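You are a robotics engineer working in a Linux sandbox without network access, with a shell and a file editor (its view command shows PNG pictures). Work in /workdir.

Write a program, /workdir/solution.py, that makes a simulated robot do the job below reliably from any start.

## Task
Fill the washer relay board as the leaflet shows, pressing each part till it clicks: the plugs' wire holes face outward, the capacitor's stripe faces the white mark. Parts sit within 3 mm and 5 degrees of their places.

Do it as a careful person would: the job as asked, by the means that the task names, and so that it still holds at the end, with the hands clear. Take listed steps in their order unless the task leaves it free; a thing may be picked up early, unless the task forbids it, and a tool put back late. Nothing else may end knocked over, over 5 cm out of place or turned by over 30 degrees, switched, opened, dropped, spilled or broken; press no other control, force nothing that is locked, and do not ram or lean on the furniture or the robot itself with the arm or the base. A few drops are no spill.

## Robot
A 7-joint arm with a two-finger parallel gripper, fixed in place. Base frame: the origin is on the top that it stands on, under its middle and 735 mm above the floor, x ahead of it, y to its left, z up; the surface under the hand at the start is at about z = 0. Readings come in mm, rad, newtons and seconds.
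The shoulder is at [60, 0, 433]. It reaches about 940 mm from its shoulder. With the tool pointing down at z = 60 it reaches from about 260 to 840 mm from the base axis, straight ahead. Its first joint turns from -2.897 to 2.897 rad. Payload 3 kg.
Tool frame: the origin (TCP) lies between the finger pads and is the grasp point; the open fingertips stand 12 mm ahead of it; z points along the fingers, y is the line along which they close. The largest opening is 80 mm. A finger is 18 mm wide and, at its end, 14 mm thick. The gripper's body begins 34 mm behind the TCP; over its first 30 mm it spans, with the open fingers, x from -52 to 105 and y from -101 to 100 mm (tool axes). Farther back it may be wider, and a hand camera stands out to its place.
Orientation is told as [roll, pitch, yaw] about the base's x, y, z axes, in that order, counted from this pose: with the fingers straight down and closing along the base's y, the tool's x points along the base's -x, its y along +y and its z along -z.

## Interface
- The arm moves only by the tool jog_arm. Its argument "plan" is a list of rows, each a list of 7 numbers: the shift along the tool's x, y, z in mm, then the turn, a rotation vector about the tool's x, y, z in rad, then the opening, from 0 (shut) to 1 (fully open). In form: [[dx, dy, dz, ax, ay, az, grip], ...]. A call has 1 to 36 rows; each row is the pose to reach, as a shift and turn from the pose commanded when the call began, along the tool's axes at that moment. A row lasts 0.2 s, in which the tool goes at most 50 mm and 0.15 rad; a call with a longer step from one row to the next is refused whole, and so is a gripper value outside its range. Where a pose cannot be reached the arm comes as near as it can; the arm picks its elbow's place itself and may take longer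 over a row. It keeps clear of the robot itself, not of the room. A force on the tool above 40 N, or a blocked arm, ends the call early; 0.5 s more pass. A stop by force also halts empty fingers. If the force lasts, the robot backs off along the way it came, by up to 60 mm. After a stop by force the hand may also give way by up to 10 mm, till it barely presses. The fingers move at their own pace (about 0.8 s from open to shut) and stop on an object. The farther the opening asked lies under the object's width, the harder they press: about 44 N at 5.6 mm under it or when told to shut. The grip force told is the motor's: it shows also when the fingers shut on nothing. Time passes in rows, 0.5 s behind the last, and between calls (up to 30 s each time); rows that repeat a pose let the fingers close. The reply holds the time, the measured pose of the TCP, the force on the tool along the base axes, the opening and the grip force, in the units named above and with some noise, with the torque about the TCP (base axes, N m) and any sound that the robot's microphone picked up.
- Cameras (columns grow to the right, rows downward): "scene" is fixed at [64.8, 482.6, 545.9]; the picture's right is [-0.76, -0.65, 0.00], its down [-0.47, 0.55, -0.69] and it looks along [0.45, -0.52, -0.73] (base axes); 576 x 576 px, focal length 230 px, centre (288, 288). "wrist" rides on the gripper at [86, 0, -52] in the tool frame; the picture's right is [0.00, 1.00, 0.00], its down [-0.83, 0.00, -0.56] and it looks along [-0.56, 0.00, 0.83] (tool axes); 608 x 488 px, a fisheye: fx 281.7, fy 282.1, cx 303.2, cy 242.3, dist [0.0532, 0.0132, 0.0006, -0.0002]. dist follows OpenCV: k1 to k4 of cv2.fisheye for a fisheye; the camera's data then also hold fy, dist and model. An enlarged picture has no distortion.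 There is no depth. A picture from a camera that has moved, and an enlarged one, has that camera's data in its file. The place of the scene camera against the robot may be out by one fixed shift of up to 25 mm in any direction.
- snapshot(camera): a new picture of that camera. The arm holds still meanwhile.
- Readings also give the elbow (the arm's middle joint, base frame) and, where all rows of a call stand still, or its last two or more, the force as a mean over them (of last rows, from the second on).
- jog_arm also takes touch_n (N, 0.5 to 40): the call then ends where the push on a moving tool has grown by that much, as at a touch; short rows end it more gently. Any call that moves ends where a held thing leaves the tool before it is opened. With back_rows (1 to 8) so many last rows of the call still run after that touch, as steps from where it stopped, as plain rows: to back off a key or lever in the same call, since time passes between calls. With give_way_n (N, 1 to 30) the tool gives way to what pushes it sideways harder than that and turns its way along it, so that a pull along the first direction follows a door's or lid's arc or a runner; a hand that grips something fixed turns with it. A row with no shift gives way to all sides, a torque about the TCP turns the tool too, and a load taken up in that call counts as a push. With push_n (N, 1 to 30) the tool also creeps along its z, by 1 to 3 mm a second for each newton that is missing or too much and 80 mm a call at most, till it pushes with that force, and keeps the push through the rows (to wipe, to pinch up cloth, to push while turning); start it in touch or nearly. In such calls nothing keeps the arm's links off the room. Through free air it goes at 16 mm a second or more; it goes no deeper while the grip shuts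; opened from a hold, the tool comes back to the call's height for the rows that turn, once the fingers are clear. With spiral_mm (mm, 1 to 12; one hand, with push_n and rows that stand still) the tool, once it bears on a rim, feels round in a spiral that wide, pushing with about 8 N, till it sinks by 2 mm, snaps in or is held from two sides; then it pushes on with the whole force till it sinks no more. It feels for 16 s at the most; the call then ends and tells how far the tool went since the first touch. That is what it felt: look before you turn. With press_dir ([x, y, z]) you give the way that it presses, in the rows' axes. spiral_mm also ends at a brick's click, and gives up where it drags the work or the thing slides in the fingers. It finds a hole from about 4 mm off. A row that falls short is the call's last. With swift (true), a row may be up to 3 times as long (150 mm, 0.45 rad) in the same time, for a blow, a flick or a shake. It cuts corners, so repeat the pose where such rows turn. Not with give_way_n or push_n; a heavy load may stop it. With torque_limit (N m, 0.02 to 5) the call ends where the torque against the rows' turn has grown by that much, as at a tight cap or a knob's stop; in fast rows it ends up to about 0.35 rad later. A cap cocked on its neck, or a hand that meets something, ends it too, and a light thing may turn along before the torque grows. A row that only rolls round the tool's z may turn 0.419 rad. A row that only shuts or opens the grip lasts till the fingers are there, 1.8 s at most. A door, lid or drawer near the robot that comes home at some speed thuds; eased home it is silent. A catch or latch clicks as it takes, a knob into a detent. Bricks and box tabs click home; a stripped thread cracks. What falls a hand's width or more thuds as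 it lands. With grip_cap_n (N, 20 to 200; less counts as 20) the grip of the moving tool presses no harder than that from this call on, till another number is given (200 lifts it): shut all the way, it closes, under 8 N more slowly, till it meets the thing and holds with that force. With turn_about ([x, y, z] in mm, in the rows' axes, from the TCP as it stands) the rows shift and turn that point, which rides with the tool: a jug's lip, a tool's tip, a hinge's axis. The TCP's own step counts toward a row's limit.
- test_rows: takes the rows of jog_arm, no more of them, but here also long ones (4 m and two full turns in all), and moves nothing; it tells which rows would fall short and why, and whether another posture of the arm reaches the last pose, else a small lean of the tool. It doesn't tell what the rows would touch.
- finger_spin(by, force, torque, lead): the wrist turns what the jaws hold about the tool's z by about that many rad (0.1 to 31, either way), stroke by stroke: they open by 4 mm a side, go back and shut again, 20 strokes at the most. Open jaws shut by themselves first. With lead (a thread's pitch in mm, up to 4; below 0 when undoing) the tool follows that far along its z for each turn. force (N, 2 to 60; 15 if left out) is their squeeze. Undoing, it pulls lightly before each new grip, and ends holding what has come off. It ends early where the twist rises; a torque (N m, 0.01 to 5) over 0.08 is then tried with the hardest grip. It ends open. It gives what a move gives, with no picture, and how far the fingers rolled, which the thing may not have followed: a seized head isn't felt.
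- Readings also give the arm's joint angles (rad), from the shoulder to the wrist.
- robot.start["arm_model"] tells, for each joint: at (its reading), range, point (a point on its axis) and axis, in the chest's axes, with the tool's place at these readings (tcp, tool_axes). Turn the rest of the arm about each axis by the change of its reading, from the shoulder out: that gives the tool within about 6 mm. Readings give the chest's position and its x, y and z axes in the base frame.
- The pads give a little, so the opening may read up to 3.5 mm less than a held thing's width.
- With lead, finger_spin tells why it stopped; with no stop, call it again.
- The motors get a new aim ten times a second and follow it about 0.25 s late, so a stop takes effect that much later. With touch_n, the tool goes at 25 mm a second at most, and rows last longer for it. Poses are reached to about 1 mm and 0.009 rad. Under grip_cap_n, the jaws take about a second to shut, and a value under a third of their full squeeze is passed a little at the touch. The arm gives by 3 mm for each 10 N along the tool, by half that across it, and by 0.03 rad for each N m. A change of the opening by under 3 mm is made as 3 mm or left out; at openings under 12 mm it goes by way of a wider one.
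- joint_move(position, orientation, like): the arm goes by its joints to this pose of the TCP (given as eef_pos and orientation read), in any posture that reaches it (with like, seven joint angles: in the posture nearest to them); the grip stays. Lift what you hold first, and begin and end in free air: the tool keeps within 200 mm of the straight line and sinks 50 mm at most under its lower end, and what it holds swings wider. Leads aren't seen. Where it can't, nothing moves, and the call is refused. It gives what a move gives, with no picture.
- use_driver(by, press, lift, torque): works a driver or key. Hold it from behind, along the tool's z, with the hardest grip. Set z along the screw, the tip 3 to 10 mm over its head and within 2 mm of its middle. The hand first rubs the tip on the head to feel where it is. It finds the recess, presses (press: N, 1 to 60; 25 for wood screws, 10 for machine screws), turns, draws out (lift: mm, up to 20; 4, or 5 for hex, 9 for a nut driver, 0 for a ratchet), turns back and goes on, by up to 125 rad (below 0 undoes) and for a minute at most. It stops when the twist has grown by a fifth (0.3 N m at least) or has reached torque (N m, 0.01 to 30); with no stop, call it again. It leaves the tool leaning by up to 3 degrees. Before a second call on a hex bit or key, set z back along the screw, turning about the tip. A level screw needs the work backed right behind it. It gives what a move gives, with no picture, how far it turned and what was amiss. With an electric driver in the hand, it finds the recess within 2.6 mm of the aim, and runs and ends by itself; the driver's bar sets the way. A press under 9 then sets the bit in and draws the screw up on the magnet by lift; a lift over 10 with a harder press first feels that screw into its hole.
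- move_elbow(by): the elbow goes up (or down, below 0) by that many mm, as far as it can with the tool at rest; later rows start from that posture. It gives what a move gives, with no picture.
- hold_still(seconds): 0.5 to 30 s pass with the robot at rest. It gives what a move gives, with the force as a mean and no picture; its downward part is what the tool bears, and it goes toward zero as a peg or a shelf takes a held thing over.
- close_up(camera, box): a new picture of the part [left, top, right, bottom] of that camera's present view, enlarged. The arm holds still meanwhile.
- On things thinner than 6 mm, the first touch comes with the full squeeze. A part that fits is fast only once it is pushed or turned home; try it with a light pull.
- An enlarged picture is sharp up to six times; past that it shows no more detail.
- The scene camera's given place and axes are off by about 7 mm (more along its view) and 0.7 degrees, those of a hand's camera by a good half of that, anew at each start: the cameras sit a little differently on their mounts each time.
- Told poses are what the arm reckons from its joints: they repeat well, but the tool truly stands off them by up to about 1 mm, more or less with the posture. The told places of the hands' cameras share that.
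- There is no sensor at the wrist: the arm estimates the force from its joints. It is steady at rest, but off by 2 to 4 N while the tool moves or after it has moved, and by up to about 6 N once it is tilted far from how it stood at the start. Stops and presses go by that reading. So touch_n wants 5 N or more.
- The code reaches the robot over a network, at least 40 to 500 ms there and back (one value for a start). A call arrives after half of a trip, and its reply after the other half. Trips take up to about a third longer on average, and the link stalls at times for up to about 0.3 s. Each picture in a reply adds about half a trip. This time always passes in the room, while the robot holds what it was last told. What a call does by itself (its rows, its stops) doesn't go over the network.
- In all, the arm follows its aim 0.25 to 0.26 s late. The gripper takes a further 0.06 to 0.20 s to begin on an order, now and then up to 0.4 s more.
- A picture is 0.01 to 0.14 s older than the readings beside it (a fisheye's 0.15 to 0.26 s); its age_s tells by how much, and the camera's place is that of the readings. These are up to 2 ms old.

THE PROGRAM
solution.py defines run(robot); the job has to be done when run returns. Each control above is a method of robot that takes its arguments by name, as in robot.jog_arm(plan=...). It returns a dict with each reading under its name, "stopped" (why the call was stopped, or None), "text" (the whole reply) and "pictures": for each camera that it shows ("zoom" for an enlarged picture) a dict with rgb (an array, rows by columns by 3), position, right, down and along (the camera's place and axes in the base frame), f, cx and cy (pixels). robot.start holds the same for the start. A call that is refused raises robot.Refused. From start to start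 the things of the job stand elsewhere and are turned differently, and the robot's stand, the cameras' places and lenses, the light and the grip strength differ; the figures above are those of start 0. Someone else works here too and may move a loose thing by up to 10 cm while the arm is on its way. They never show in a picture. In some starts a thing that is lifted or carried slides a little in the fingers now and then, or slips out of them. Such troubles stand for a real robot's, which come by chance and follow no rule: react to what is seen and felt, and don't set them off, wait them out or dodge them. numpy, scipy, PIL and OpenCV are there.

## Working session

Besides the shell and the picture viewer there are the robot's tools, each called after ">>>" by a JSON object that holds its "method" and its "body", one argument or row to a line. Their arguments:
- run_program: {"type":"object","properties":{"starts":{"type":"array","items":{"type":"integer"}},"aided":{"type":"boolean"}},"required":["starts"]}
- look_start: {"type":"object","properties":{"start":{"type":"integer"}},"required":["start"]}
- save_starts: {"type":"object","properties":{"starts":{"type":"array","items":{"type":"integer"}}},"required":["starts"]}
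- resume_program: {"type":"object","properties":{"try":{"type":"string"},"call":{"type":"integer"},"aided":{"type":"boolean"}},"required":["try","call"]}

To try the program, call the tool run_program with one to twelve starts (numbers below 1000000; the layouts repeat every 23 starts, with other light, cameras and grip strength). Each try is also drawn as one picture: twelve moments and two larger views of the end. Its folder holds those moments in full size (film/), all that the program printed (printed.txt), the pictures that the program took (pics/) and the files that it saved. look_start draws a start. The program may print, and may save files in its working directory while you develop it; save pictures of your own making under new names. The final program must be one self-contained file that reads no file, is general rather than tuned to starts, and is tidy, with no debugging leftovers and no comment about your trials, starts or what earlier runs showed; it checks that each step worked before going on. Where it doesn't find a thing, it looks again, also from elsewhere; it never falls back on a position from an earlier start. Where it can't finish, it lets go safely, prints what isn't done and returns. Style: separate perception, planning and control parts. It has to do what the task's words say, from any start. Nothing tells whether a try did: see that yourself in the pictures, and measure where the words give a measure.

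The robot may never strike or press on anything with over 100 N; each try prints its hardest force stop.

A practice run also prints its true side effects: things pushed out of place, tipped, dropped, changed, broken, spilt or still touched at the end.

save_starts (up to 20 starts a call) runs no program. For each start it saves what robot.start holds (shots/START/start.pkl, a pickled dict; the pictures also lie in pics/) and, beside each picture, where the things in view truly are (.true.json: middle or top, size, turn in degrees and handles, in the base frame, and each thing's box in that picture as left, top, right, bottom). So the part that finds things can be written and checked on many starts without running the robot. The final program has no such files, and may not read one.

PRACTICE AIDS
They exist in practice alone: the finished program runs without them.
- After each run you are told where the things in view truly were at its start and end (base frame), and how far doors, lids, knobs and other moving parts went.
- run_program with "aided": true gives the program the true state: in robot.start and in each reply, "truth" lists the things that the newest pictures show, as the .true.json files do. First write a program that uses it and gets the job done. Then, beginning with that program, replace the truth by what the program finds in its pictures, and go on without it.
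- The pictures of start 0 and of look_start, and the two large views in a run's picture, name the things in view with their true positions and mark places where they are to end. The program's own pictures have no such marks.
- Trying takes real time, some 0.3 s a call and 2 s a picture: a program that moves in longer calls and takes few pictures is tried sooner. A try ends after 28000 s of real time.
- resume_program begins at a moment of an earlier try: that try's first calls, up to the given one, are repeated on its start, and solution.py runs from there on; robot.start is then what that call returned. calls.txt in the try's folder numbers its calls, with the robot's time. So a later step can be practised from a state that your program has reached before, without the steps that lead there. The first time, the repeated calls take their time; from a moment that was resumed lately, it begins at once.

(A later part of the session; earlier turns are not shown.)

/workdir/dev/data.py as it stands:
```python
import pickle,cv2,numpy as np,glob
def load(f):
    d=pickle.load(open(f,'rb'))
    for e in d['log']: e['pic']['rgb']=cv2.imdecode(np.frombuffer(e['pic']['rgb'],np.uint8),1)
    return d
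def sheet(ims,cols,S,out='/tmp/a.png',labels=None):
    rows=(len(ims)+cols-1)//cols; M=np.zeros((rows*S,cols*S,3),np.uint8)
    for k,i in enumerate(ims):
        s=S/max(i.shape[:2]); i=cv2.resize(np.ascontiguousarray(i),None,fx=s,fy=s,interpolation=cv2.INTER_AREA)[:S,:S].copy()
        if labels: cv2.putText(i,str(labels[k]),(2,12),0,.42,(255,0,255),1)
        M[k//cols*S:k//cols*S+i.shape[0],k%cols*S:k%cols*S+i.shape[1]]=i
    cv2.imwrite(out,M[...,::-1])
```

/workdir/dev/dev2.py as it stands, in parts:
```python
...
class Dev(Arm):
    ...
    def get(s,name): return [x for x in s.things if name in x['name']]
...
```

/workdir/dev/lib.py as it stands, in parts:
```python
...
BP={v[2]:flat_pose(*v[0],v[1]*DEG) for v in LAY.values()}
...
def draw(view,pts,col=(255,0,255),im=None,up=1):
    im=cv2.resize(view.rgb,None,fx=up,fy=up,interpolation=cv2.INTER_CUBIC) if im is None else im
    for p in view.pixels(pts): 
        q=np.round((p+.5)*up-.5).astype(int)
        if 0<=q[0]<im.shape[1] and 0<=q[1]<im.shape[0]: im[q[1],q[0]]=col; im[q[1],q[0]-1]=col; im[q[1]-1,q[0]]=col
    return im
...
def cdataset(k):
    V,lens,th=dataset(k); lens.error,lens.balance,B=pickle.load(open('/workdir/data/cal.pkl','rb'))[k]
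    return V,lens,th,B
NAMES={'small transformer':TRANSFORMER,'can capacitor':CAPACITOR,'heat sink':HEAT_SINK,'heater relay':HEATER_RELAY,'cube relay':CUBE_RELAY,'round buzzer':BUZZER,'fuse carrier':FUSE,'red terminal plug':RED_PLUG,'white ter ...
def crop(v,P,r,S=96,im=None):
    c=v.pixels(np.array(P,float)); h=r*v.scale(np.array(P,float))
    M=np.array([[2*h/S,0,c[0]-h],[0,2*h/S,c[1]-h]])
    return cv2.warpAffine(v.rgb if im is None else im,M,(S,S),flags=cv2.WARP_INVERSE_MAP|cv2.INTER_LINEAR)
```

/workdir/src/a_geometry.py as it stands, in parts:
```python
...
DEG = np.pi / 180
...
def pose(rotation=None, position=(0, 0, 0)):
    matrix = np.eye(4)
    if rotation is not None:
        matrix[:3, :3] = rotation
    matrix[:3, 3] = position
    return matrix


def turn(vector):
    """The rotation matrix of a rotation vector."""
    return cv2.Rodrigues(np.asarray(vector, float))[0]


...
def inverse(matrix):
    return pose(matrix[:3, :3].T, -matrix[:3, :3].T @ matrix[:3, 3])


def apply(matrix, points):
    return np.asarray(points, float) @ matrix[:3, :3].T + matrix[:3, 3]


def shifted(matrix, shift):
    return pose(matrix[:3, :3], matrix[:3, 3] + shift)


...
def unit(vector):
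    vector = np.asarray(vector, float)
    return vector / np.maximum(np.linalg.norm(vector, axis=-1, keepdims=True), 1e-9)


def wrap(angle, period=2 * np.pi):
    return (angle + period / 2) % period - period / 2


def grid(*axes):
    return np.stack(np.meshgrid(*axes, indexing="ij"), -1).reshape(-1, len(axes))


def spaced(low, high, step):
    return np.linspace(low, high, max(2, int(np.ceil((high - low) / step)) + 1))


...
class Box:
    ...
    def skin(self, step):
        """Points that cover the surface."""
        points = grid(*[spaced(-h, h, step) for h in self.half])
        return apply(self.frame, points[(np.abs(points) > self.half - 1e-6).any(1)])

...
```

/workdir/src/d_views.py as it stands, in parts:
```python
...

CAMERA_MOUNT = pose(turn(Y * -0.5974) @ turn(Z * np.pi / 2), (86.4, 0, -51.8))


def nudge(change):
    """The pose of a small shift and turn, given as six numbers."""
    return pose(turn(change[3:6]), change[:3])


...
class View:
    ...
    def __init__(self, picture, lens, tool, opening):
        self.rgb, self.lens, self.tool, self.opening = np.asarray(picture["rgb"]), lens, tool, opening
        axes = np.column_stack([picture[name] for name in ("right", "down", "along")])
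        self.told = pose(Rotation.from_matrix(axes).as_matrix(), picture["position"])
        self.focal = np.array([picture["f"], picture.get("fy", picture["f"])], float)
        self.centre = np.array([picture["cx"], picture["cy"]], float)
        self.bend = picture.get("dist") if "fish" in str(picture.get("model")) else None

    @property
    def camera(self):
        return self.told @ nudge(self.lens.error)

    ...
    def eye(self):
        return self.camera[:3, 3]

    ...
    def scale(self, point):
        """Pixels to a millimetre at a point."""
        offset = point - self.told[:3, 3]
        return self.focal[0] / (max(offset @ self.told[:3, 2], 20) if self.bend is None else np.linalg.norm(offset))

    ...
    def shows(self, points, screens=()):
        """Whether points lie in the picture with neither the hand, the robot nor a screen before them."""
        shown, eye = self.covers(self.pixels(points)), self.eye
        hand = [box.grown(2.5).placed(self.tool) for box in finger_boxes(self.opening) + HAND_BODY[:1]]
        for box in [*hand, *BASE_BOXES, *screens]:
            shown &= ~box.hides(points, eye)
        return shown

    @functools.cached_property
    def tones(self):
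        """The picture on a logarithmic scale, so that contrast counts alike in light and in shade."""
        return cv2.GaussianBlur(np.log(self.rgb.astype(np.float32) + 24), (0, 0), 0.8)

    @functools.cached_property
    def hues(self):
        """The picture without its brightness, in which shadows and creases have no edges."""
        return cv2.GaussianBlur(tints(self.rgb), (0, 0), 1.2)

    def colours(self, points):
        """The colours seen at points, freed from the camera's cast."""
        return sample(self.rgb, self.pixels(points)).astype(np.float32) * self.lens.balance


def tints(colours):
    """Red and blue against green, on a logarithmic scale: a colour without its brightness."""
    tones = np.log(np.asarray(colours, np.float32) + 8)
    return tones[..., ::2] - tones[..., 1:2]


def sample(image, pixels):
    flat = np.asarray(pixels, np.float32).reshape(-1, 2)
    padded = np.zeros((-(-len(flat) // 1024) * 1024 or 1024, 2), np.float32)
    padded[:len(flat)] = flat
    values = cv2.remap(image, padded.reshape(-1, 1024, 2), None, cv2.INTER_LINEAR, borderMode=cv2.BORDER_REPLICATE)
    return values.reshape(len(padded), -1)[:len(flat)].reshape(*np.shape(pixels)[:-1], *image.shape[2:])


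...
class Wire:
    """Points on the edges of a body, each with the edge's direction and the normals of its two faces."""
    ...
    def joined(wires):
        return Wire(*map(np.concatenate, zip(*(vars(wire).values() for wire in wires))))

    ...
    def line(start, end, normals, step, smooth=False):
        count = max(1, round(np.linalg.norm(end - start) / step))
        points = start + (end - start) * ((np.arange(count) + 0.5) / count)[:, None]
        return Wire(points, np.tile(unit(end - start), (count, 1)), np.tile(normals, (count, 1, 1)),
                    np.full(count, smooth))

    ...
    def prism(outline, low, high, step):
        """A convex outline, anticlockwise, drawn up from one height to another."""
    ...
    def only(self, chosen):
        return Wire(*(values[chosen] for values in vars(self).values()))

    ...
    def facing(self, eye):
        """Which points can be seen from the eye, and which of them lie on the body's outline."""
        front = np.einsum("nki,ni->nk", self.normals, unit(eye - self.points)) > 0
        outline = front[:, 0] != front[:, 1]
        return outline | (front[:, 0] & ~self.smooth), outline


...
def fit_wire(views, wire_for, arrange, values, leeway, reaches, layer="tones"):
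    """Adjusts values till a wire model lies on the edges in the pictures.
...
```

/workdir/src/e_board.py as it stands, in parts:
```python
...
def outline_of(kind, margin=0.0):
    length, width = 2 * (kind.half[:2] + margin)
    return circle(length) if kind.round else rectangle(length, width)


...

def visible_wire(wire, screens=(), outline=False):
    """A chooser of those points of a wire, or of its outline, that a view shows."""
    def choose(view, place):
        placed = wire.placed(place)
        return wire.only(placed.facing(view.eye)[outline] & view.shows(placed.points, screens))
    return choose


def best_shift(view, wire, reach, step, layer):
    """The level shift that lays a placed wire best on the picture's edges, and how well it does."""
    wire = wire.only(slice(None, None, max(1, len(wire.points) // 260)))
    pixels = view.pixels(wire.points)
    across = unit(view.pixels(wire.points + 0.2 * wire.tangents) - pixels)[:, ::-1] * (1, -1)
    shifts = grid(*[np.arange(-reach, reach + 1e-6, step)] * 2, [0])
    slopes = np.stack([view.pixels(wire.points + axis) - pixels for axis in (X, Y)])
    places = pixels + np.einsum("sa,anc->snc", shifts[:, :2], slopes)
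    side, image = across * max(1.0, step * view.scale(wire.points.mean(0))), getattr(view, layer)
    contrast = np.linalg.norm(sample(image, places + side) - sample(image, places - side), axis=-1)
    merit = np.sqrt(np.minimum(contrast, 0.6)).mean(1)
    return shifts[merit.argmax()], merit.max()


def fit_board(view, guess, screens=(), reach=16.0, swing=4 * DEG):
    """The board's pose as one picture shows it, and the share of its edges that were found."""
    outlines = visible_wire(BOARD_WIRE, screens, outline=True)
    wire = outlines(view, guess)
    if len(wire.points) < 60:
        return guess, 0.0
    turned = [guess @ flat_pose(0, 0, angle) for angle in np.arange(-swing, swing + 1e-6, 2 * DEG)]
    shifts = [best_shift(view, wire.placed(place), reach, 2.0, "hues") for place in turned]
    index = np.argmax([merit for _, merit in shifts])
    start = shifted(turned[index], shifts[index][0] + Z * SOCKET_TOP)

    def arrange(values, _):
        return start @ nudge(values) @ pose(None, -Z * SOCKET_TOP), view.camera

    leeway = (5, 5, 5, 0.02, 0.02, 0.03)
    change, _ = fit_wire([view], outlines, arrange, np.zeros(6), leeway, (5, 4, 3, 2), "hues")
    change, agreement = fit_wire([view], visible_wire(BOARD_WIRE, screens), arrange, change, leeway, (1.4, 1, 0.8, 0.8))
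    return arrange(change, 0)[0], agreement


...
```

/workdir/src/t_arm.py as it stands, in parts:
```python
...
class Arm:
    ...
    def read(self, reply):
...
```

View /tmp/a.png

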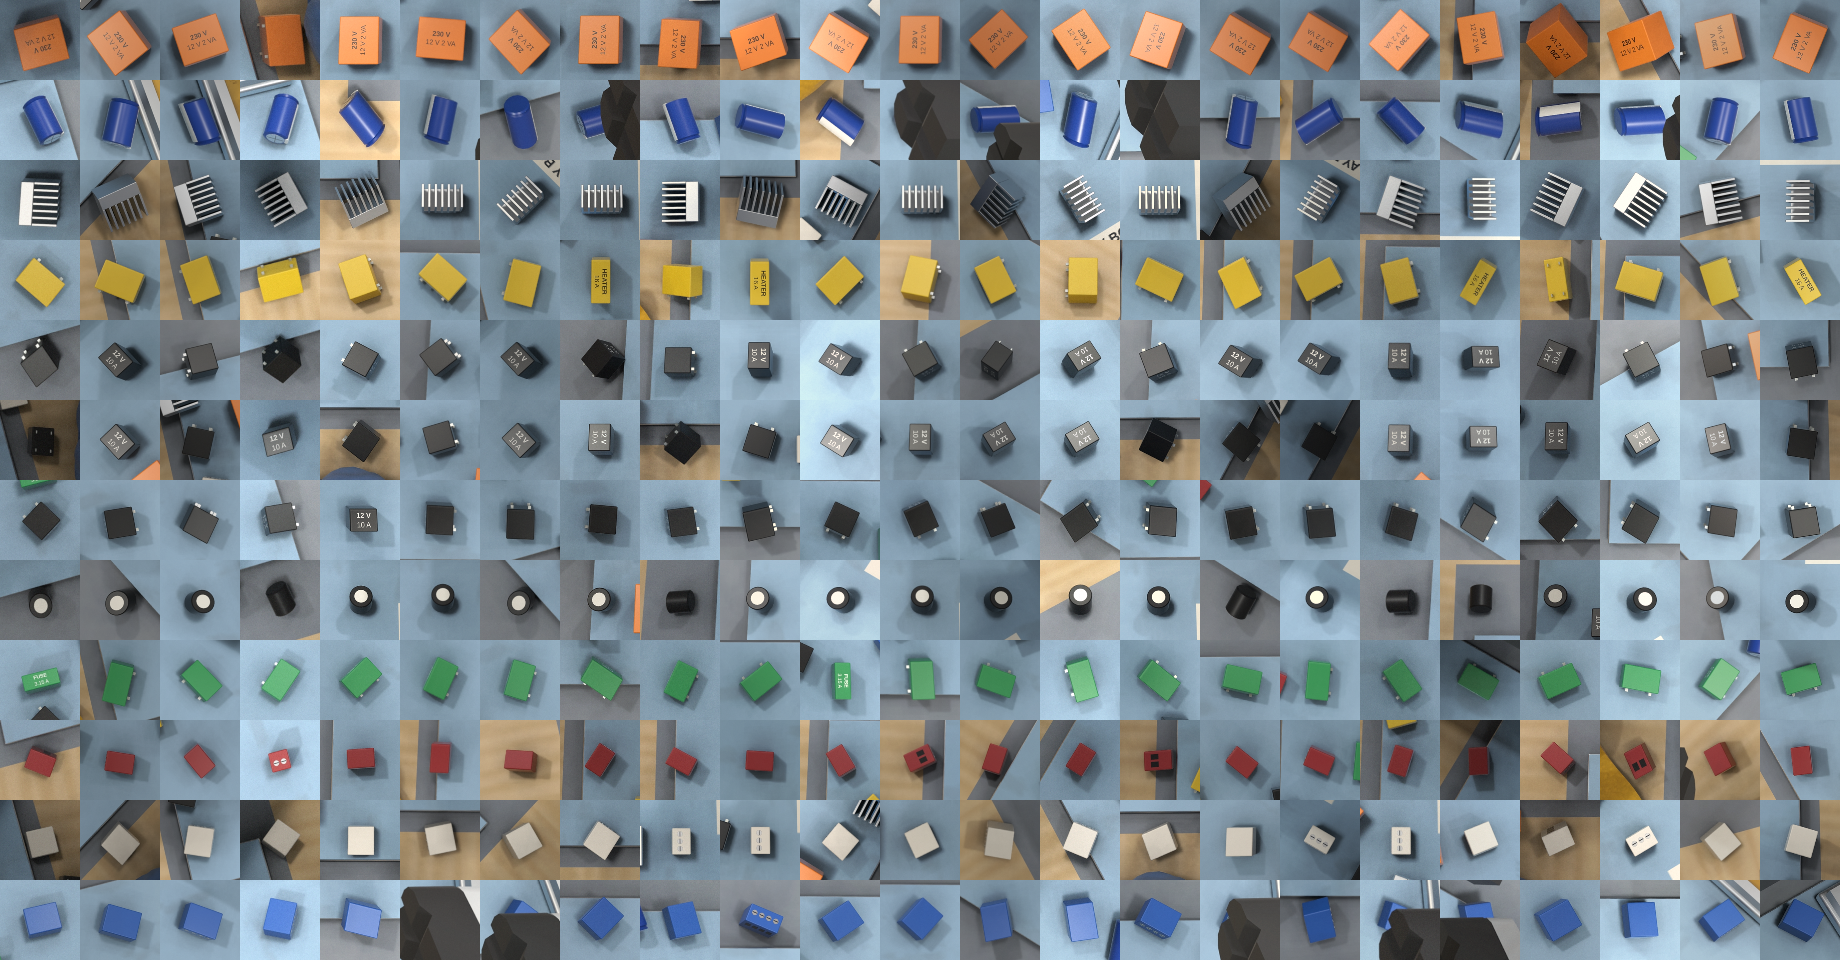

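```bash
cd /workdir && cat > /tmp/v.py <<'E'
exec(open('/workdir/dev/lib.py').read())
St={}
def hsv(c):
    return cv2.cvtColor(np.asarray(c,np.float32).reshape(-1,1,3)/255,cv2.COLOR_RGB2HSV).reshape(-1,3)
for k in range(23):
    V,lens,th,B=cdataset(k)
    for t in th:
        if t['name'] in NAMES:
            tl=t['tilt']%90
            if 4<tl<86: print(k,t['name'],t['tilt'],apply(inverse(BP[k]),t['centre']).round(),t['foot_top_z'])
            P=np.array(t['centre'],float)
            for v in V.get('far:'+t['name'],[])+V.get('near:'+t['name'],[]):
                if np.linalg.norm(v.P-P)<3 and v.shows(P[None]+grid((-12,12),(-12,12),[0])).all():
                    St.setdefault(t['name'],[]).append(np.median(hsv(v.colours(P+grid(*[(-3,0,3)]*3))),0))
    for n,p in dict(plate=(150,60,9),mat=(250,-150,0),wood=(-100,220,0),towel=(480,20,30),shirt=(-480,50,50),board=(48,-20,20)).items():
        P=apply(B,p)
        for v in V['station']+V.get('map',[])+V['wide']:
            if v.shows(P[None])[0]: St.setdefault(n,[]).append(np.median(hsv(v.colours(P+grid(*[(-3,0,3)]*3))),0))
for n,a in St.items():
    a=np.array(a); 
    if 'red' in n: a[:,0]=(a[:,0]+180)%360-180
    print(n.ljust(20),len(a),'H',np.percentile(a[:,0],[3,15,50,85,97]).round(),'S',np.percentile(a[:,1],[3,15,50,85,97]).round(2),'V',np.percentile(a[:,2],[3,15,50,85,97]).round(2))
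E
python3 /tmp/v.py
```

```text
1 heat sink 113 [-352.  -51.   12.] [0.0, 25.0]
3 heater relay 117 [346. -38.  11.] [0.0, 22.0]
3 cube relay 113 [-250.   89.   13.] [0.0, 26.0]
4 heat sink 57 [-348.  -66.   14.] [0.0, 27.0]
6 can capacitor 116 [267.  88.  15.] [0.0, 30.0]
7 cube relay 76 [-233.   94.   12.] [0.0, 24.0]
8 cube relay 105 [-346.  -18.   12.] [0.0, 25.0]
9 heat sink 67 [-350.  -53.   12.] [0.0, 25.0]
12 heat sink 81 [-341.   10.   15.] [0.0, 30.0]
15 heat sink 112 [-342.  -49.   15.] [0.0, 30.0]
19 small transformer 22 [-344.    8.   19.] [0.0, 39.0]
20 small transformer 30 [-346.  -35.   19.] [0.0, 38.0]
small transformer    69 H [21. 22. 23. 25. 87.] S [0.43 0.57 0.7  0.76 0.79] V [0.34 0.52 0.71 0.92 1.01]
can capacitor        60 H [225. 226. 227. 227. 228.] S [0.5  0.56 0.62 0.68 0.7 ] V [0.33 0.38 0.47 0.62 0.7 ]
heat sink            58 H [148. 202. 210. 219. 266.] S [0.02 0.03 0.09 0.22 0.34] V [0.09 0.15 0.33 0.43 0.53]
heater relay         69 H [44. 45. 47. 48. 49.] S [0.53 0.6  0.69 0.75 0.79] V [0.33 0.62 0.79 0.88 0.94]
cube relay           202 H [ 23.  32. 199. 222. 273.] S [0.02 0.03 0.05 0.11 0.29] V [0.06 0.1  0.16 0.34 0.53]
round buzzer         62 H [ 27.  42. 200. 226. 271.] S [0.03 0.04 0.07 0.12 0.27] V [0.06 0.08 0.13 0.86 1.01]
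fuse carrier         66 H [134. 135. 137. 138. 142.] S [0.31 0.44 0.53 0.59 0.62] V [0.27 0.46 0.57 0.67 0.75]
red terminal plug    67 H [-10.  -2.  -1.  -0.  11.] S [0.49 0.51 0.6  0.65 0.68] V [0.35 0.44 0.55 0.63 0.72]
white terminal plug  57 H [33. 35. 37. 39. 46.] S [0.05 0.09 0.1  0.11 0.11] V [0.29 0.53 0.75 0.87 0.97]
blue terminal plug   61 H [218. 219. 220. 221. 223.] S [0.34 0.55 0.64 0.69 0.76] V [0.38 0.53 0.64 0.77 0.86]
plate                81 H [204. 205. 206. 225. 228.] S [0.22 0.22 0.23 0.57 0.66] V [0.39 0.51 0.66 0.78 0.85]
mat                  93 H [209. 212. 217. 220. 226.] S [0.05 0.05 0.07 0.08 0.09] V [0.41 0.47 0.53 0.58 0.65]
wood                 81 H [34. 35. 36. 36. 37.] S [0.34 0.35 0.37 0.38 0.39] V [0.56 0.6  0.7  0.81 0.91]
towel                61 H [36. 37. 38. 39. 39.] S [0.58 0.6  0.66 0.75 0.76] V [0.43 0.51 0.59 0.68 0.75]
shirt                46 H [217. 217. 218. 218. 219.] S [0.42 0.43 0.48 0.5  0.51] V [0.27 0.32 0.38 0.46 0.52]
board                107 H [36. 37. 38. 38. 39.] S [0.58 0.62 0.64 0.66 0.67] V [0.55 0.59 0.68 0.76 0.86]
```

```bash
cd /workdir && python3 - <<'E'
s=open('src/d_views.py').read()
a=s.index('    @functools.cached_property\n    def tones'); b=s.index('    def colours(self')
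s=s[:a]+'''    def layer(self, name):
        """The picture as "tones", whose contrast counts alike in light and shade, as "hues", in which shadows
        and creases have no edges, or as its likeness to a named colour."""
        if name not in self.layers:
            if name == "tones":
                layer = cv2.GaussianBlur(np.log(self.rgb.astype(np.float32) + 24), (0, 0), 0.8)
            elif name == "hues":
                layer = cv2.GaussianBlur(tints(self.rgb), (0, 0), 1.2)
            else:
                layer = likeness(cv2.GaussianBlur(self.rgb * self.lens.balance, (0, 0), 1.0), name)[..., None]
            self.layers[name] = layer
        return self.layers[name]

'''+s[b:]
s=s.replace('''if "fish" in str(picture.get("model")) else None
''','''if "fish" in str(picture.get("model")) else None
        self.layers = {}
''')
s=s.replace("getattr(view, layer)","view.layer(layer)")
s=s.replace('''def sample(image, pixels):''','''def ramp(values, zero, one):
    return np.clip((values - zero) / (one - zero), 0, 1)


def likeness(image, colour):
    """How much each pixel of a balanced picture looks like a colour, from 0 to 1."""
    hue, saturation, value = cv2.split(cv2.cvtColor(image / np.float32(255), cv2.COLOR_RGB2HSV))
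    if colour in HUES:
        middle, width, palest = HUES[colour]
        return (ramp(np.abs(wrap(hue - middle, 360)), width + 2, width - 2) * ramp(saturation, palest - 0.05, palest + 0.05)
                * ramp(value, 0.04, 0.08))
    light = value / np.percentile(value[::4, ::4], 75)
    warmth = (image[..., 0] - image[..., 2]) / (255 * value + 8)
    if colour == "black":
        return np.maximum(ramp(light, 0.42, 0.25), ramp(np.abs(warmth), 0.12, 0.06) * ramp(light, 0.95, 0.55))
    if colour == "white":
        return ramp(warmth, -0.02, 0.04) * ramp(saturation, 0.3, 0.2) * ramp(light, 0.3, 0.55)
    return ramp(warmth, 0.3, 0.18) * ramp(saturation, 0.55, 0.4)


def sample(image, pixels):''')
s=s.replace('''(86.4, 0, -51.8))
''','''(86.4, 0, -51.8))
# For each colour its hue and that hue's half width in degrees, and its least saturation.
HUES = {"orange": (22, 8, 0.36), "yellow": (49, 7, 0.4), "green": (137, 25, 0.17), "red": (-3, 13, 0.3),
        "blue": (226, 13, 0.3)}
''')
s+='''

def visible_wire(wire, screens=(), outline=False):
    """A chooser of those points of a wire, or of its outline, that a view shows."""
    def choose(view, place):
        placed = wire.placed(place)
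        return wire.only(placed.facing(view.eye)[outline] & view.shows(placed.points, screens))
    return choose


def shifted_pixels(view, points, shifts):
    """The pixels of points under each of many small shifts."""
    pixels = view.pixels(points)
    slopes = (view.pixels(points + np.eye(3)[:, None]) - pixels).reshape(3, -1)
    return (pixels.ravel() + shifts @ slopes).reshape(len(shifts), -1, 2).astype(np.float32)


def edge_merits(view, wire, shifts, blur, layer):
    """How well a placed wire lies within a blur of the picture's edges under each shift, from 0 to 1."""
    wire = wire.only(slice(None, None, max(1, len(wire.points) // 200)))
    across = unit(view.pixels(wire.points + 0.2 * wire.tangents) - view.pixels(wire.points))[:, ::-1] * (1, -1)
    side = (across * max(1.0, blur * view.scale(wire.points.mean(0)))).astype(np.float32)
    places = shifted_pixels(view, wire.points, shifts)
    step = sample(view.layer(layer), places + side) - sample(view.layer(layer), places - side)
    return (np.minimum(np.einsum("snc,snc->sn", step, step) / 0.36, 1) ** 0.25).mean(1)
'''
open('src/d_views.py','w').write(s)
s=open('src/e_board.py').read()
a=s.index('def visible_wire'); b=s.index('def fit_board')
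s=s[:a]+s[b:]
s=s.replace('''    shifts = [best_shift(view, wire.placed(place), reach, 2.0, "hues") for place in turned]
    index = np.argmax([merit for _, merit in shifts])
    start = shifted(turned[index], shifts[index][0] + Z * SOCKET_TOP)
''','''    shifts = grid(*[spaced(-reach, reach, 2.0)] * 2, [0])
    merits = np.array([edge_merits(view, wire.placed(place), shifts, 2.0, "hues") for place in turned])
    which_turn, which_shift = np.unravel_index(merits.argmax(), merits.shape)
    start = shifted(turned[which_turn], shifts[which_shift] + Z * SOCKET_TOP)
''')
open('src/e_board.py','w').write(s)
E
cat > src/f_parts.py <<'E'


# ======================================================================================
# Perception: the parts
# ======================================================================================

FIN_THICKNESS, FIN_ROOT = 1.4, -5.5
FIN_PLACES = np.linspace(-1, 1, 7) * (HEAT_SINK.half[0] - FIN_THICKNESS / 2)


@functools.lru_cache(maxsize=None)
def part_wire(kind, step=1.2):
    """The edges of a part about its middle; they are a little rounded."""
    half = kind.half - 0.12
    body = Wire.prism(outline_of(kind, -0.12), -half[2], half[2], step)
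    if kind is not HEAT_SINK:
        return body
    wires = [body.only((body.points[:, 2] < half[2] - 0.01) | (np.abs(body.points[:, 0]) > half[0] - 0.01))]
    for x in np.sort(np.add.outer(FIN_PLACES, (-FIN_THICKNESS / 2, FIN_THICKNESS / 2)).ravel())[1:-1]:
        wires.append(Wire.line(np.array([x, -half[1], half[2]]), np.array([x, half[1], half[2]]), (Z, Z), 3 * step))
        wires += [Wire.line(np.array([x, side * half[1], FIN_ROOT]), np.array([x, side * half[1], half[2]]),
                            (Y * side, Y * side), 3 * step) for side in (-1, 1)]
    for side in (-1, 1):
        wires.append(Wire.line(np.array([-half[0], side * half[1], FIN_ROOT]),
                               np.array([half[0], side * half[1], FIN_ROOT]), (Y * side, Y * side), step))
    return Wire.joined(wires)


@functools.lru_cache(maxsize=None)
def part_skin(kind, step=3.0):
    """Points that cover a part's surface, about its middle."""
    points = Box(np.eye(4), kind.half).skin(step)
    if kind.round:
        points[:, :2] = unit(points[:, :2]) * np.abs(points[:, :2]).max(1, keepdims=True)
    return points


def depth_below(kind, rotation):
    """How far a turned part reaches down from its middle."""
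    if kind.round:
        return kind.half[2] * abs(rotation[2, 2]) + kind.half[0] * np.hypot(*rotation[2, :2])
    return np.abs(rotation[2]) @ kind.half


def ground_under(point, board):
    """The height of what lies under a point, and how far it is from there to a step in the ground."""
    local = apply(inverse(board), point) * (1, 1, 0)
    plate, frame = (np.abs(local[:2]) - box.half[:2] for box in (PLATE, FRAME))
    if frame.max() < 0:
        return SOCKET_FLOOR, 0.0
    if plate.max() < 0:
        return PLATE_TOP, min(-plate.max(), np.linalg.norm(np.maximum(frame, 0)))
    return 0.0, np.linalg.norm(np.maximum(plate, 0))


def attitudes(kind):
    """The ways in which a part's shape can rest on level ground."""
    lying, on_end = turn(X * np.pi / 2), turn(Y * np.pi / 2)
    yaws = np.arange(0, 360 if kind is HEAT_SINK else 180, 10) * DEG
    if kind.round:
        return [np.eye(3)] + [turn(Z * yaw) @ lying for yaw in yaws]
    faces = [np.eye(3), lying] + [on_end] * (kind.size[0] != kind.size[1])
    return [turn(Z * yaw) @ face for face in faces for yaw in yaws]


def borders(view, kind, place, screens, width=1.3):
    """Points just inside and just outside a placed part's outline."""
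    wire = visible_wire(part_wire(kind, 2.4), screens, outline=True)(view, place).placed(place)
    outward = unit(np.cross(wire.tangents, wire.points - view.eye))
    outward *= np.sign(np.einsum("ni,ni->n", outward, wire.points - place[:3, 3]))[:, None]
    return wire.points - width * outward, wire.points + width * outward


def part_merits(view, kind, place, shifts, blur, screens):
    """How well a part explains the picture's edges and colours under each shift."""
    inside, outside = borders(view, kind, place, screens, max(1.0, 1.2 * blur))
    if len(inside) < 8:
        return np.zeros(len(shifts))
    wire = visible_wire(part_wire(kind, 2.4), screens)(view, place).placed(place)
    within, without = (sample(view.layer(kind.colour), shifted_pixels(view, points, shifts))[..., 0].mean(1)
                       for points in (inside, outside))
    colour = 0.5 * within if kind is HEAT_SINK else within - 0.7 * without
    return edge_merits(view, wire, shifts, min(blur, 0.7) if kind is HEAT_SINK else blur, "tones") + 0.6 * colour


def refine_part(kind, views, start, leeway, screens=(), reaches=(2.2, 1.6, 1.2, 0.9, 0.7)):
    """The pose near a start at which a part's edges lie on those in the pictures, and a score from 0 to 1.

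    The leeway is along and about the base's axes. Each picture may be out by a little of its own.
    """
    def arrange(values, index):
        place = pose(turn(values[3:6]) @ start[:3, :3], start[:3, 3] + values[:3])
        return place, views[index].camera @ pose(None, (*values[6 + 2 * index:][:2], 0))

    if kind is HEAT_SINK:
        reaches = np.minimum(reaches, 1.0)
    leeway = [*leeway] + [0.12 if len(views) > 1 else 0.01] * (2 * len(views))
    values, agreement = fit_wire(views, visible_wire(part_wire(kind), screens), arrange, np.zeros(len(leeway)),
                                 leeway, reaches)
    place = arrange(values, 0)[0]
    colours = []
    for index, view in enumerate(views):
        inside, outside = borders(view, kind, place, screens)
        if len(inside) >= 8:
            within, without = (sample(view.layer(kind.colour), view.pixels(points, arrange(values, index)[1])).mean()
                               for points in (inside, outside))
            colours.append(within if kind is HEAT_SINK else within - 0.6 * without)
    return place, (0.7 * agreement + 0.3 * np.mean(colours) if colours else 0.0)


def locate(kind, views, seed, reach, board, screens=()):
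    """The pose of a part's shape within reach of a seed point, and its score."""
    ground, step_distance = ground_under(seed, board)
    uneven = step_distance < np.linalg.norm(kind.half) + reach
    rises = (-9, -6, -3, 0, 3, 6, 9) if uneven and len(views) > 1 else [0]

    def search(rotation, around, span, step):
        place = pose(rotation, (*around[:2], ground_under(around, board)[0] + depth_below(kind, rotation)))
        shifts = grid(*[spaced(-span, span, step)] * 2, rises)
        merits = sum(part_merits(view, kind, place, shifts, 0.6 * step, screens) for view in views)
        return merits.max(), shifted(place, shifts[merits.argmax()])

    def best(trials, count):
        return [place for _, place in sorted(trials, key=lambda trial: -trial[0])[:count]]

    rough = best([search(rotation, seed, reach, 1.5 if kind is HEAT_SINK else 2.2) for rotation in attitudes(kind)], 6)
    flat = best([search(turn(Z * angle) @ place[:3, :3], place[:3, 3], 3, 1.0)
                 for place in rough for angle in (-4 * DEG, 0, 4 * DEG)], 4)
    fits = [refine_part(kind, views, place, (3, 3, 2 if uneven else 0.1, 0.004, 0.004, 0.2), screens) for place in flat]
    place, score = max(fits, key=lambda fit: fit[1])
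    if ground_under(place[:3, 3], board)[1] < np.linalg.norm(kind.half) + 2:
        leans = [turn(turn(Z * way) @ X * angle) for way in np.arange(8) * 45 * DEG for angle in (15 * DEG, 30 * DEG)]
        leaning = best([search(lean @ start[:3, :3], start[:3, 3], 4.5, 1.5) for start in rough[:4] for lean in leans], 5)
        fits = [refine_part(kind, views, start, (3, 3, 2, 0.2, 0.2, 0.2), screens) for start in leaning + [place]]
        tilted, tilted_score = max(fits, key=lambda fit: fit[1])
        if tilted_score > score + 0.03:
            return tilted, tilted_score
    return place, score
E
cat > dev/t_locate.py <<'E'
exec(open('/workdir/dev/lib.py').read())
mode=sys.argv[1]; ks=[int(a) for a in sys.argv[2:]] or range(23)
rng=np.random.default_rng(0); R={}
for k in ks:
    V,lens,th,B=cdataset(k); t0=time.time(); out=[]
    for t in th:
        if t['name'] not in NAMES: continue
        kind=NAMES[t['name']]; P=np.array(t['centre'],float)
        vs=[v for v in V.get(mode+':'+t['name'],[]) if np.linalg.norm(v.P-P)<6 and v.shows(P+grid((-8,8),(-8,8),[0])).mean()>.7 and v.rgb.std()>12]
        if mode=='far': vs=vs[:1]
        if not vs: continue
        seed=P+np.r_[rng.uniform(-1,1,2)*(6 if mode=='far' else 2),0]
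        T,sc=locate(kind,vs,seed,10 if mode=='far' else 4.4,B)
        tilt=np.degrees(np.arccos(abs(T[2,2]))); tt=min(t['tilt'],180-t['tilt']); e=T[:3,3]-P
        bad=np.abs(e).max()>3 or abs(tilt-tt)>8
        ims=[crop(v,P,26,150,draw(v,apply(T,visible_wire(part_wire(kind))(v,T).points))) for v in vs]
        out.append(dict(k=k,name=t['name'],T=T,score=sc,bad=bad,ims=ims,P=P,truth=t))
        if bad or sc<.55: print(k,t['name'],'err',e.round(1),'tilt',round(tilt),tt,'score',round(sc,2),'BAD' if bad else '')
    R[k]=out; print(k,len(out),round(time.time()-t0,1),flush=True) if k==ks[0] else 0
pickle.dump(R,open(f'/tmp/loc_{mode}.pkl','wb'))
A=[o for k in R for o in R[k]]
for n in NAMES: print(n,np.percentile([o['score'] for o in A if o['name']==n] or [0],[0,10,50,90]).round(2))
L=[(i,f"{o['k']} {o['score']:.2f}{' BAD'*int(o['bad'])}") for o in A if o['bad'] or o['score']<.55 for i in o['ims']]
if L: sheet([l[0] for l in L],12,150,out=f'/tmp/{mode}.png',labels=[l[1] for l in L])
E
export OMP_NUM_THREADS=1; (python3 dev/t_locate.py far > /tmp/far.txt 2>&1 &  python3 dev/t_locate.py near > /tmp/near.txt 2>&1; wait); cat /tmp/far.txt /tmp/near.txt
```

```text
0 can capacitor err [ 1.5 -1.2  4.9] tilt 64 90 score 0.75 BAD
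0 cube relay err [-2.6  0.3  2.5] tilt 0 90 score 0.61 BAD
0 cube relay err [-0.9  3.1 -0.5] tilt 0 0 score 0.73 BAD
0 12 3.0
1 heat sink err [ 5.5 -7.9  1.9] tilt 90 67 score 0.69 BAD
1 heater relay err [0.1 0.6 7.3] tilt 22 90 score 0.82 BAD
1 cube relay err [1.4 1.  2.5] tilt 0 90 score 0.72 BAD
2 heater relay err [-0.1  0.7  6.2] tilt 28 90 score 0.81 BAD
2 cube relay err [-1.9  2.7  2.2] tilt 4 90 score 0.7 BAD
2 cube relay err [-1.6  1.1  2.2] tilt 5 90 score 0.8 BAD
2 cube relay err [ 0.5 -2.   2.5] tilt 0 90 score 0.82 BAD
2 fuse carrier err [ 0.4 -0.3  3. ] tilt 0 90 score 0.72 BAD
3 heat sink err [ 2.1 -2.   5. ] tilt 0 90 score 0.72 BAD
3 cube relay err [-2.6 -0.6  5. ] tilt 13 90 score 0.8 BAD
4 heat sink err [-0.1 -2.6  1.7] tilt 21 57 score 0.85 BAD
4 cube relay err [-0.5 -0.2  2.5] tilt 0 90 score 0.68 BAD
4 cube relay err [-0.8  0.2  2.6] tilt 0 90 score 0.81 BAD
5 heater relay err [ 1.3 -0.2  3.8] tilt 0 90 score 0.62 BAD
5 cube relay err [-1.3  0.3  2.1] tilt 73 90 score 0.7 BAD
5 cube relay err [-0.1 -2.   2.5] tilt 0 90 score 0.64 BAD
5 cube relay err [-1.3 -1.2  2.6] tilt 0 90 score 0.6 BAD
5 fuse carrier err [-2.4 -1.9  3. ] tilt 0 90 score 0.74 BAD
6 heat sink err [-3.7 -2.7 -0. ] tilt 0 0 score 0.81 BAD
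6 cube relay err [1.4 0.5 2.5] tilt 0 90 score 0.8 BAD
7 cube relay err [-0.9 -0.1  2.5] tilt 0 90 score 0.81 BAD
7 round buzzer err [ 0.6 -0.9  1.6] tilt 15 0 score 0.92 BAD
7 fuse carrier err [-2.  -2.8  8.5] tilt 83 90 score 0.79 BAD
8 heater relay err [0.  1.2 0.6] tilt 18 90 score 0.66 BAD
8 cube relay err [-0.8  0.7  2.4] tilt 0 90 score 0.65 BAD
8 cube relay err [-0.2 -0.   2.5] tilt 0 90 score 0.63 BAD
9 small transformer err [ 3.   1.6 -3.7] tilt 12 0 score 0.94 BAD
9 heat sink err [ 0.5 -8.4  4.2] tilt 17 67 score 0.73 BAD
9 heater relay err [ 2.  -0.7  3. ] tilt 90 0 score 0.78 BAD
9 cube relay err [-1.2  1.1  2.5] tilt 0 90 score 0.81 BAD
9 cube relay err [-0.6 -1.8  4.3] tilt 12 90 score 0.82 BAD
9 round buzzer err [ 1.4 -1.4  1.8] tilt 16 0 score 0.94 BAD
10 heat sink err [ 0.5 -0.1  6. ] tilt 90 90 score 0.63 BAD
10 cube relay err [0.4 0.2 2.5] tilt 0 90 score 0.75 BAD
11 cube relay err [-1.5  1.5 -0.5] tilt 79 90 score 0.71 BAD
11 cube relay err [-1.1  0.1  2.5] tilt 0 90 score 0.63 BAD
11 fuse carrier err [-3.2  0.5  6. ] tilt 12 90 score 0.67 BAD
12 heater relay err [ 6.6 -2.9  7. ] tilt 90 90 score 0.75 BAD
12 cube relay err [1.  2.3 0.2] tilt 0 90 score 0.72 BAD
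12 cube relay err [ 0.8 -2.6  2.4] tilt 0 90 score 0.68 BAD
12 red terminal plug err [ 0.8 -4.3  1.4] tilt 84 90 score 0.91 BAD
12 blue terminal plug err [ 0.1 -2.8  3.2] tilt 88 90 score 0.92 BAD
13 cube relay err [ 0.4 -0.2  2.5] tilt 5 90 score 0.78 BAD
14 small transformer err [0.8 0.4 0.5] tilt 90 0 score 0.85 BAD
14 heater relay err [-3.9  0.7  4. ] tilt 0 90 score 0.71 BAD
14 cube relay err [0.2 3.8 2.7] tilt 74 90 score 0.68 BAD
14 cube relay err [ 1.2 -1.3  2.8] tilt 20 90 score 0.8 BAD
14 cube relay err [-0.9 -1.   2.5] tilt 0 90 score 0.62 BAD
15 heater relay err [ 0.7 -0.2  7.5] tilt 29 90 score 0.81 BAD
15 cube relay err [ 0.1 -1.3  2.2] tilt 6 90 score 0.8 BAD
15 cube relay err [ 0.3 -0.5  2.5] tilt 0 90 score 0.59 BAD
15 round buzzer err [-5.1  1.3 -0.1] tilt 90 88 score 0.56 BAD
15 fuse carrier err [ 2.4 -0.8  2.8] tilt 0 90 score 0.6 BAD
16 can capacitor err [ 2.1 -1.6 -8.9] tilt 90 90 score 0.89 BAD
16 heater relay err [-1.1 -0.6  7.2] tilt 27 90 score 0.83 BAD
16 cube relay err [-0.5 -0.8  2.5] tilt 0 90 score 0.63 BAD
17 heater relay err [ 0.8 -0.5  7.1] tilt 27 90 score 0.82 BAD
17 cube relay err [1.1 0.  2.5] tilt 0 90 score 0.69 BAD
18 heat sink err [ 1.5 -3.3 -0. ] tilt 0 0 score 0.74 BAD
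18 cube relay err [ 0.9 -1.6  4.6] tilt 14 90 score 0.76 BAD
18 fuse carrier err [ 3.5 -1.1  3. ] tilt 0 90 score 0.69 BAD
19 heat sink err [ 5.7 -3.1  5. ] tilt 0 90 score 0.67 BAD
19 cube relay err [-0.8 -1.5  4.6] tilt 12 90 score 0.79 BAD
19 round buzzer err [ 3.  -2.5  1.8] tilt 16 0 score 0.88 BAD
20 small transformer err [-0.4 -0.3 -1.4] tilt 16 30 score 0.82 BAD
20 heat sink err [-4.  -2.2  5. ] tilt 0 90 score 0.78 BAD
20 heater relay err [1.2 0.  8. ] tilt 29 90 score 0.84 BAD
20 cube relay err [-0.3 -0.5  4.2] tilt 24 90 score 0.77 BAD
20 cube relay err [0.5 0.3 5.2] tilt 25 90 score 0.82 BAD
21 heat sink err [-2.3 -2.6  5.9] tilt 90 90 score 0.8 BAD
21 heater relay err [-0.5 -0.7  8.2] tilt 28 90 score 0.81 BAD
21 cube relay err [2.  0.7 2.3] tilt 5 90 score 0.71 BAD
21 cube relay err [-0.4 -0.4  2.5] tilt 0 90 score 0.58 BAD
21 round buzzer err [ 3.1 -0.9  1.8] tilt 17 0 score 0.7 BAD
22 heater relay err [2.1 0.8 3. ] tilt 90 0 score 0.78 BAD
22 cube relay err [0.2 0.8 2.4] tilt 4 90 score 0.8 BAD
22 cube relay err [1.5 0.4 4.5] tilt 8 90 score 0.79 BAD
22 cube relay err [0.3 1.7 2.2] tilt 0 90 score 0.67 BAD
22 fuse carrier err [1.8 0.1 3. ] tilt 0 90 score 0.78 BAD
small transformer [0.79 0.83 0.85 0.94]
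can capacitor [0.65 0.72 0.79 0.86]
heat sink [0.63 0.7  0.81 0.91]
heater relay [0.57 0.63 0.78 0.84]
cube relay [0.58 0.63 0.71 0.8 ]
round buzzer [0.56 0.65 0.8  0.87]
fuse carrier [0.6  0.62 0.69 0.78]
red terminal plug [0.77 0.8  0.9  0.96]
white terminal plug [0.76 0.83 0.89 0.96]
blue terminal plug [0.84 0.86 0.92 0.94]
0 cube relay err [-2.9 -1.1 -5.7] tilt 0 0 score 0.39 BAD
0 12 6.4
1 small transformer err [-0.3  0.3  0.5] tilt 90 0 score 0.65 BAD
4 heat sink err [-3.4 -7.  -6.7] tilt 18 57 score 0.63 BAD
4 heater relay err [-0.5 -1.5 -0.5] tilt 90 90 score 0.54 
4 fuse carrier err [-0.9 -2.4 -0.5] tilt 90 90 score 0.52 
6 heater relay err [ 1.   0.2 -0.5] tilt 90 90 score 0.55 
8 small transformer err [-1.   0.9 -0.7] tilt 0 0 score 0.43 
8 heater relay err [ 4.2  1.1 -6.2] tilt 0 90 score 0.44 BAD
8 cube relay err [-4.7  3.1 -4.1] tilt 71 75 score 0.42 BAD
9 small transformer err [-0.8  0.6 -1.2] tilt 87 0 score 0.46 BAD
9 heat sink err [1.8 0.1 0.7] tilt 77 67 score 0.62 BAD
11 small transformer err [-1.6  1.3  0.5] tilt 90 0 score 0.61 BAD
12 small transformer err [ 1.9  0.4 -0. ] tilt 0 0 score 0.53 
12 cube relay err [0.5 1.  0.5] tilt 0 90 score 0.66 BAD
12 cube relay err [ 0.   0.4 -0.5] tilt 0 0 score 0.51 
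12 fuse carrier err [ 3.  -1.4 -0.5] tilt 90 90 score 0.51 BAD
13 round buzzer err [ 1.  -0.5 -0. ] tilt 0 0 score 0.54 
13 heater relay err [-2.2  0.6 -0.5] tilt 90 90 score 0.51 
13 fuse carrier err [-1.2 -0.3 -0.5] tilt 90 90 score 0.54 
14 small transformer err [-0.5  1.1  0. ] tilt 0 0 score 0.47 
14 cube relay err [-3.1 -0.6 -3.5] tilt 76 90 score 0.48 BAD
15 small transformer err [-1.1  1.1  0.5] tilt 90 0 score 0.63 BAD
15 cube relay err [-0.5 -0.5 -0.5] tilt 0 0 score 0.51 
15 cube relay err [ 0.1 -2.6 -0.5] tilt 75 90 score 0.54 BAD
15 fuse carrier err [-1.7  0.9 -1. ] tilt 81 90 score 0.58 BAD
16 small transformer err [-0.2 -0.4  0.5] tilt 90 0 score 0.67 BAD
16 heat sink err [-3.9 -3.5 -0. ] tilt 0 0 score 0.7 BAD
16 heater relay err [-0.5 -0.1 -0.3] tilt 76 90 score 0.57 BAD
16 cube relay err [ 5.3 -0.9  3.7] tilt 16 90 score 0.72 BAD
19 small transformer err [-2.4  5.  -4.3] tilt 16 22 score 0.37 BAD
20 small transformer err [-0.  -0.5 -1.2] tilt 90 30 score 0.68 BAD
22 cube relay err [ 0.5 -0.1 -0.7] tilt 76 90 score 0.45 BAD
small transformer [0.37 0.46 0.68 0.8 ]
can capacitor [0.61 0.62 0.73 0.83]
heat sink [0.62 0.67 0.82 0.85]
heater relay [0.44 0.54 0.63 0.75]
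cube relay [0.39 0.55 0.66 0.79]
round buzzer [0.54 0.67 0.82 0.86]
fuse carrier [0.51 0.55 0.64 0.71]
red terminal plug [0.58 0.69 0.78 0.87]
white terminal plug [0.56 0.69 0.79 0.87]
blue terminal plug [0.61 0.68 0.9  0.94]
```

```bash
cd /workdir && cat > dev/t_dims.py <<'E'
exec(open('/workdir/dev/lib.py').read())
R=pickle.load(open('/tmp/loc_near.pkl','rb')); D={}
for k in range(0,23):
    V,lens,th,B=cdataset(k)
    for o in R[k]:
        vs=[v for v in V['near:'+o['name']] if np.linalg.norm(v.P-o['P'])<6]
        if o['bad'] or len(vs)<2 or o['score']<.5: continue
        kind=NAMES[o['name']]; T=o['T']
        W=part_wire(kind)
        def arr(p,i):
            M=T@nudge(p[:6])@np.diag([*(1+p[6:9]/np.array(kind.size)),1]); return M,vs[i].camera@pose(None,(*p[9+2*i:][:2],0))
        p,ag=fit_wire(vs,visible_wire(W),arr,np.zeros(13),[3,3,3,.1,.1,.1,3,3,3,.3,.3,.3,.3],(2.5,2.5,2,1.5,1,.7) if kind is not HEAT_SINK else (1,1,.7))
        D.setdefault(o['name'],[]).append([*(np.array(kind.size)-.24+p[6:9]),ag])
for n,a in D.items(): print(n,len(a),np.median(a,0),np.std(a,0))
E
python3 dev/t_dims.py
```

```text
small transformer 14 [31.63  26.608 23.548  0.955] [0.15  0.166 0.451 0.106]
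can capacitor 23 [17.898 17.772 29.26   0.827] [0.497 0.405 0.496 0.066]
heat sink 12 [27.742 15.82  25.848  0.823] [0.101 0.153 0.147 0.09 ]
heater relay 21 [27.639 12.571 19.628  0.953] [0.116 0.347 0.206 0.062]
cube relay 59 [18.639 14.464 18.622  0.933] [0.134 0.214 0.373 0.063]
round buzzer 16 [15.782 15.741 15.144  0.895] [0.117 0.253 0.373 0.097]
fuse carrier 18 [24.608 10.764 15.677  0.913] [0.154 0.317 0.651 0.048]
red terminal plug 22 [12.684 12.666 18.558  0.915] [0.131 0.255 0.114 0.049]
white terminal plug 15 [17.956 12.489 18.703  0.925] [0.16  0.187 0.129 0.099]
blue terminal plug 21 [22.967 12.539 18.688  0.942] [0.146 0.219 0.159 0.047]
```

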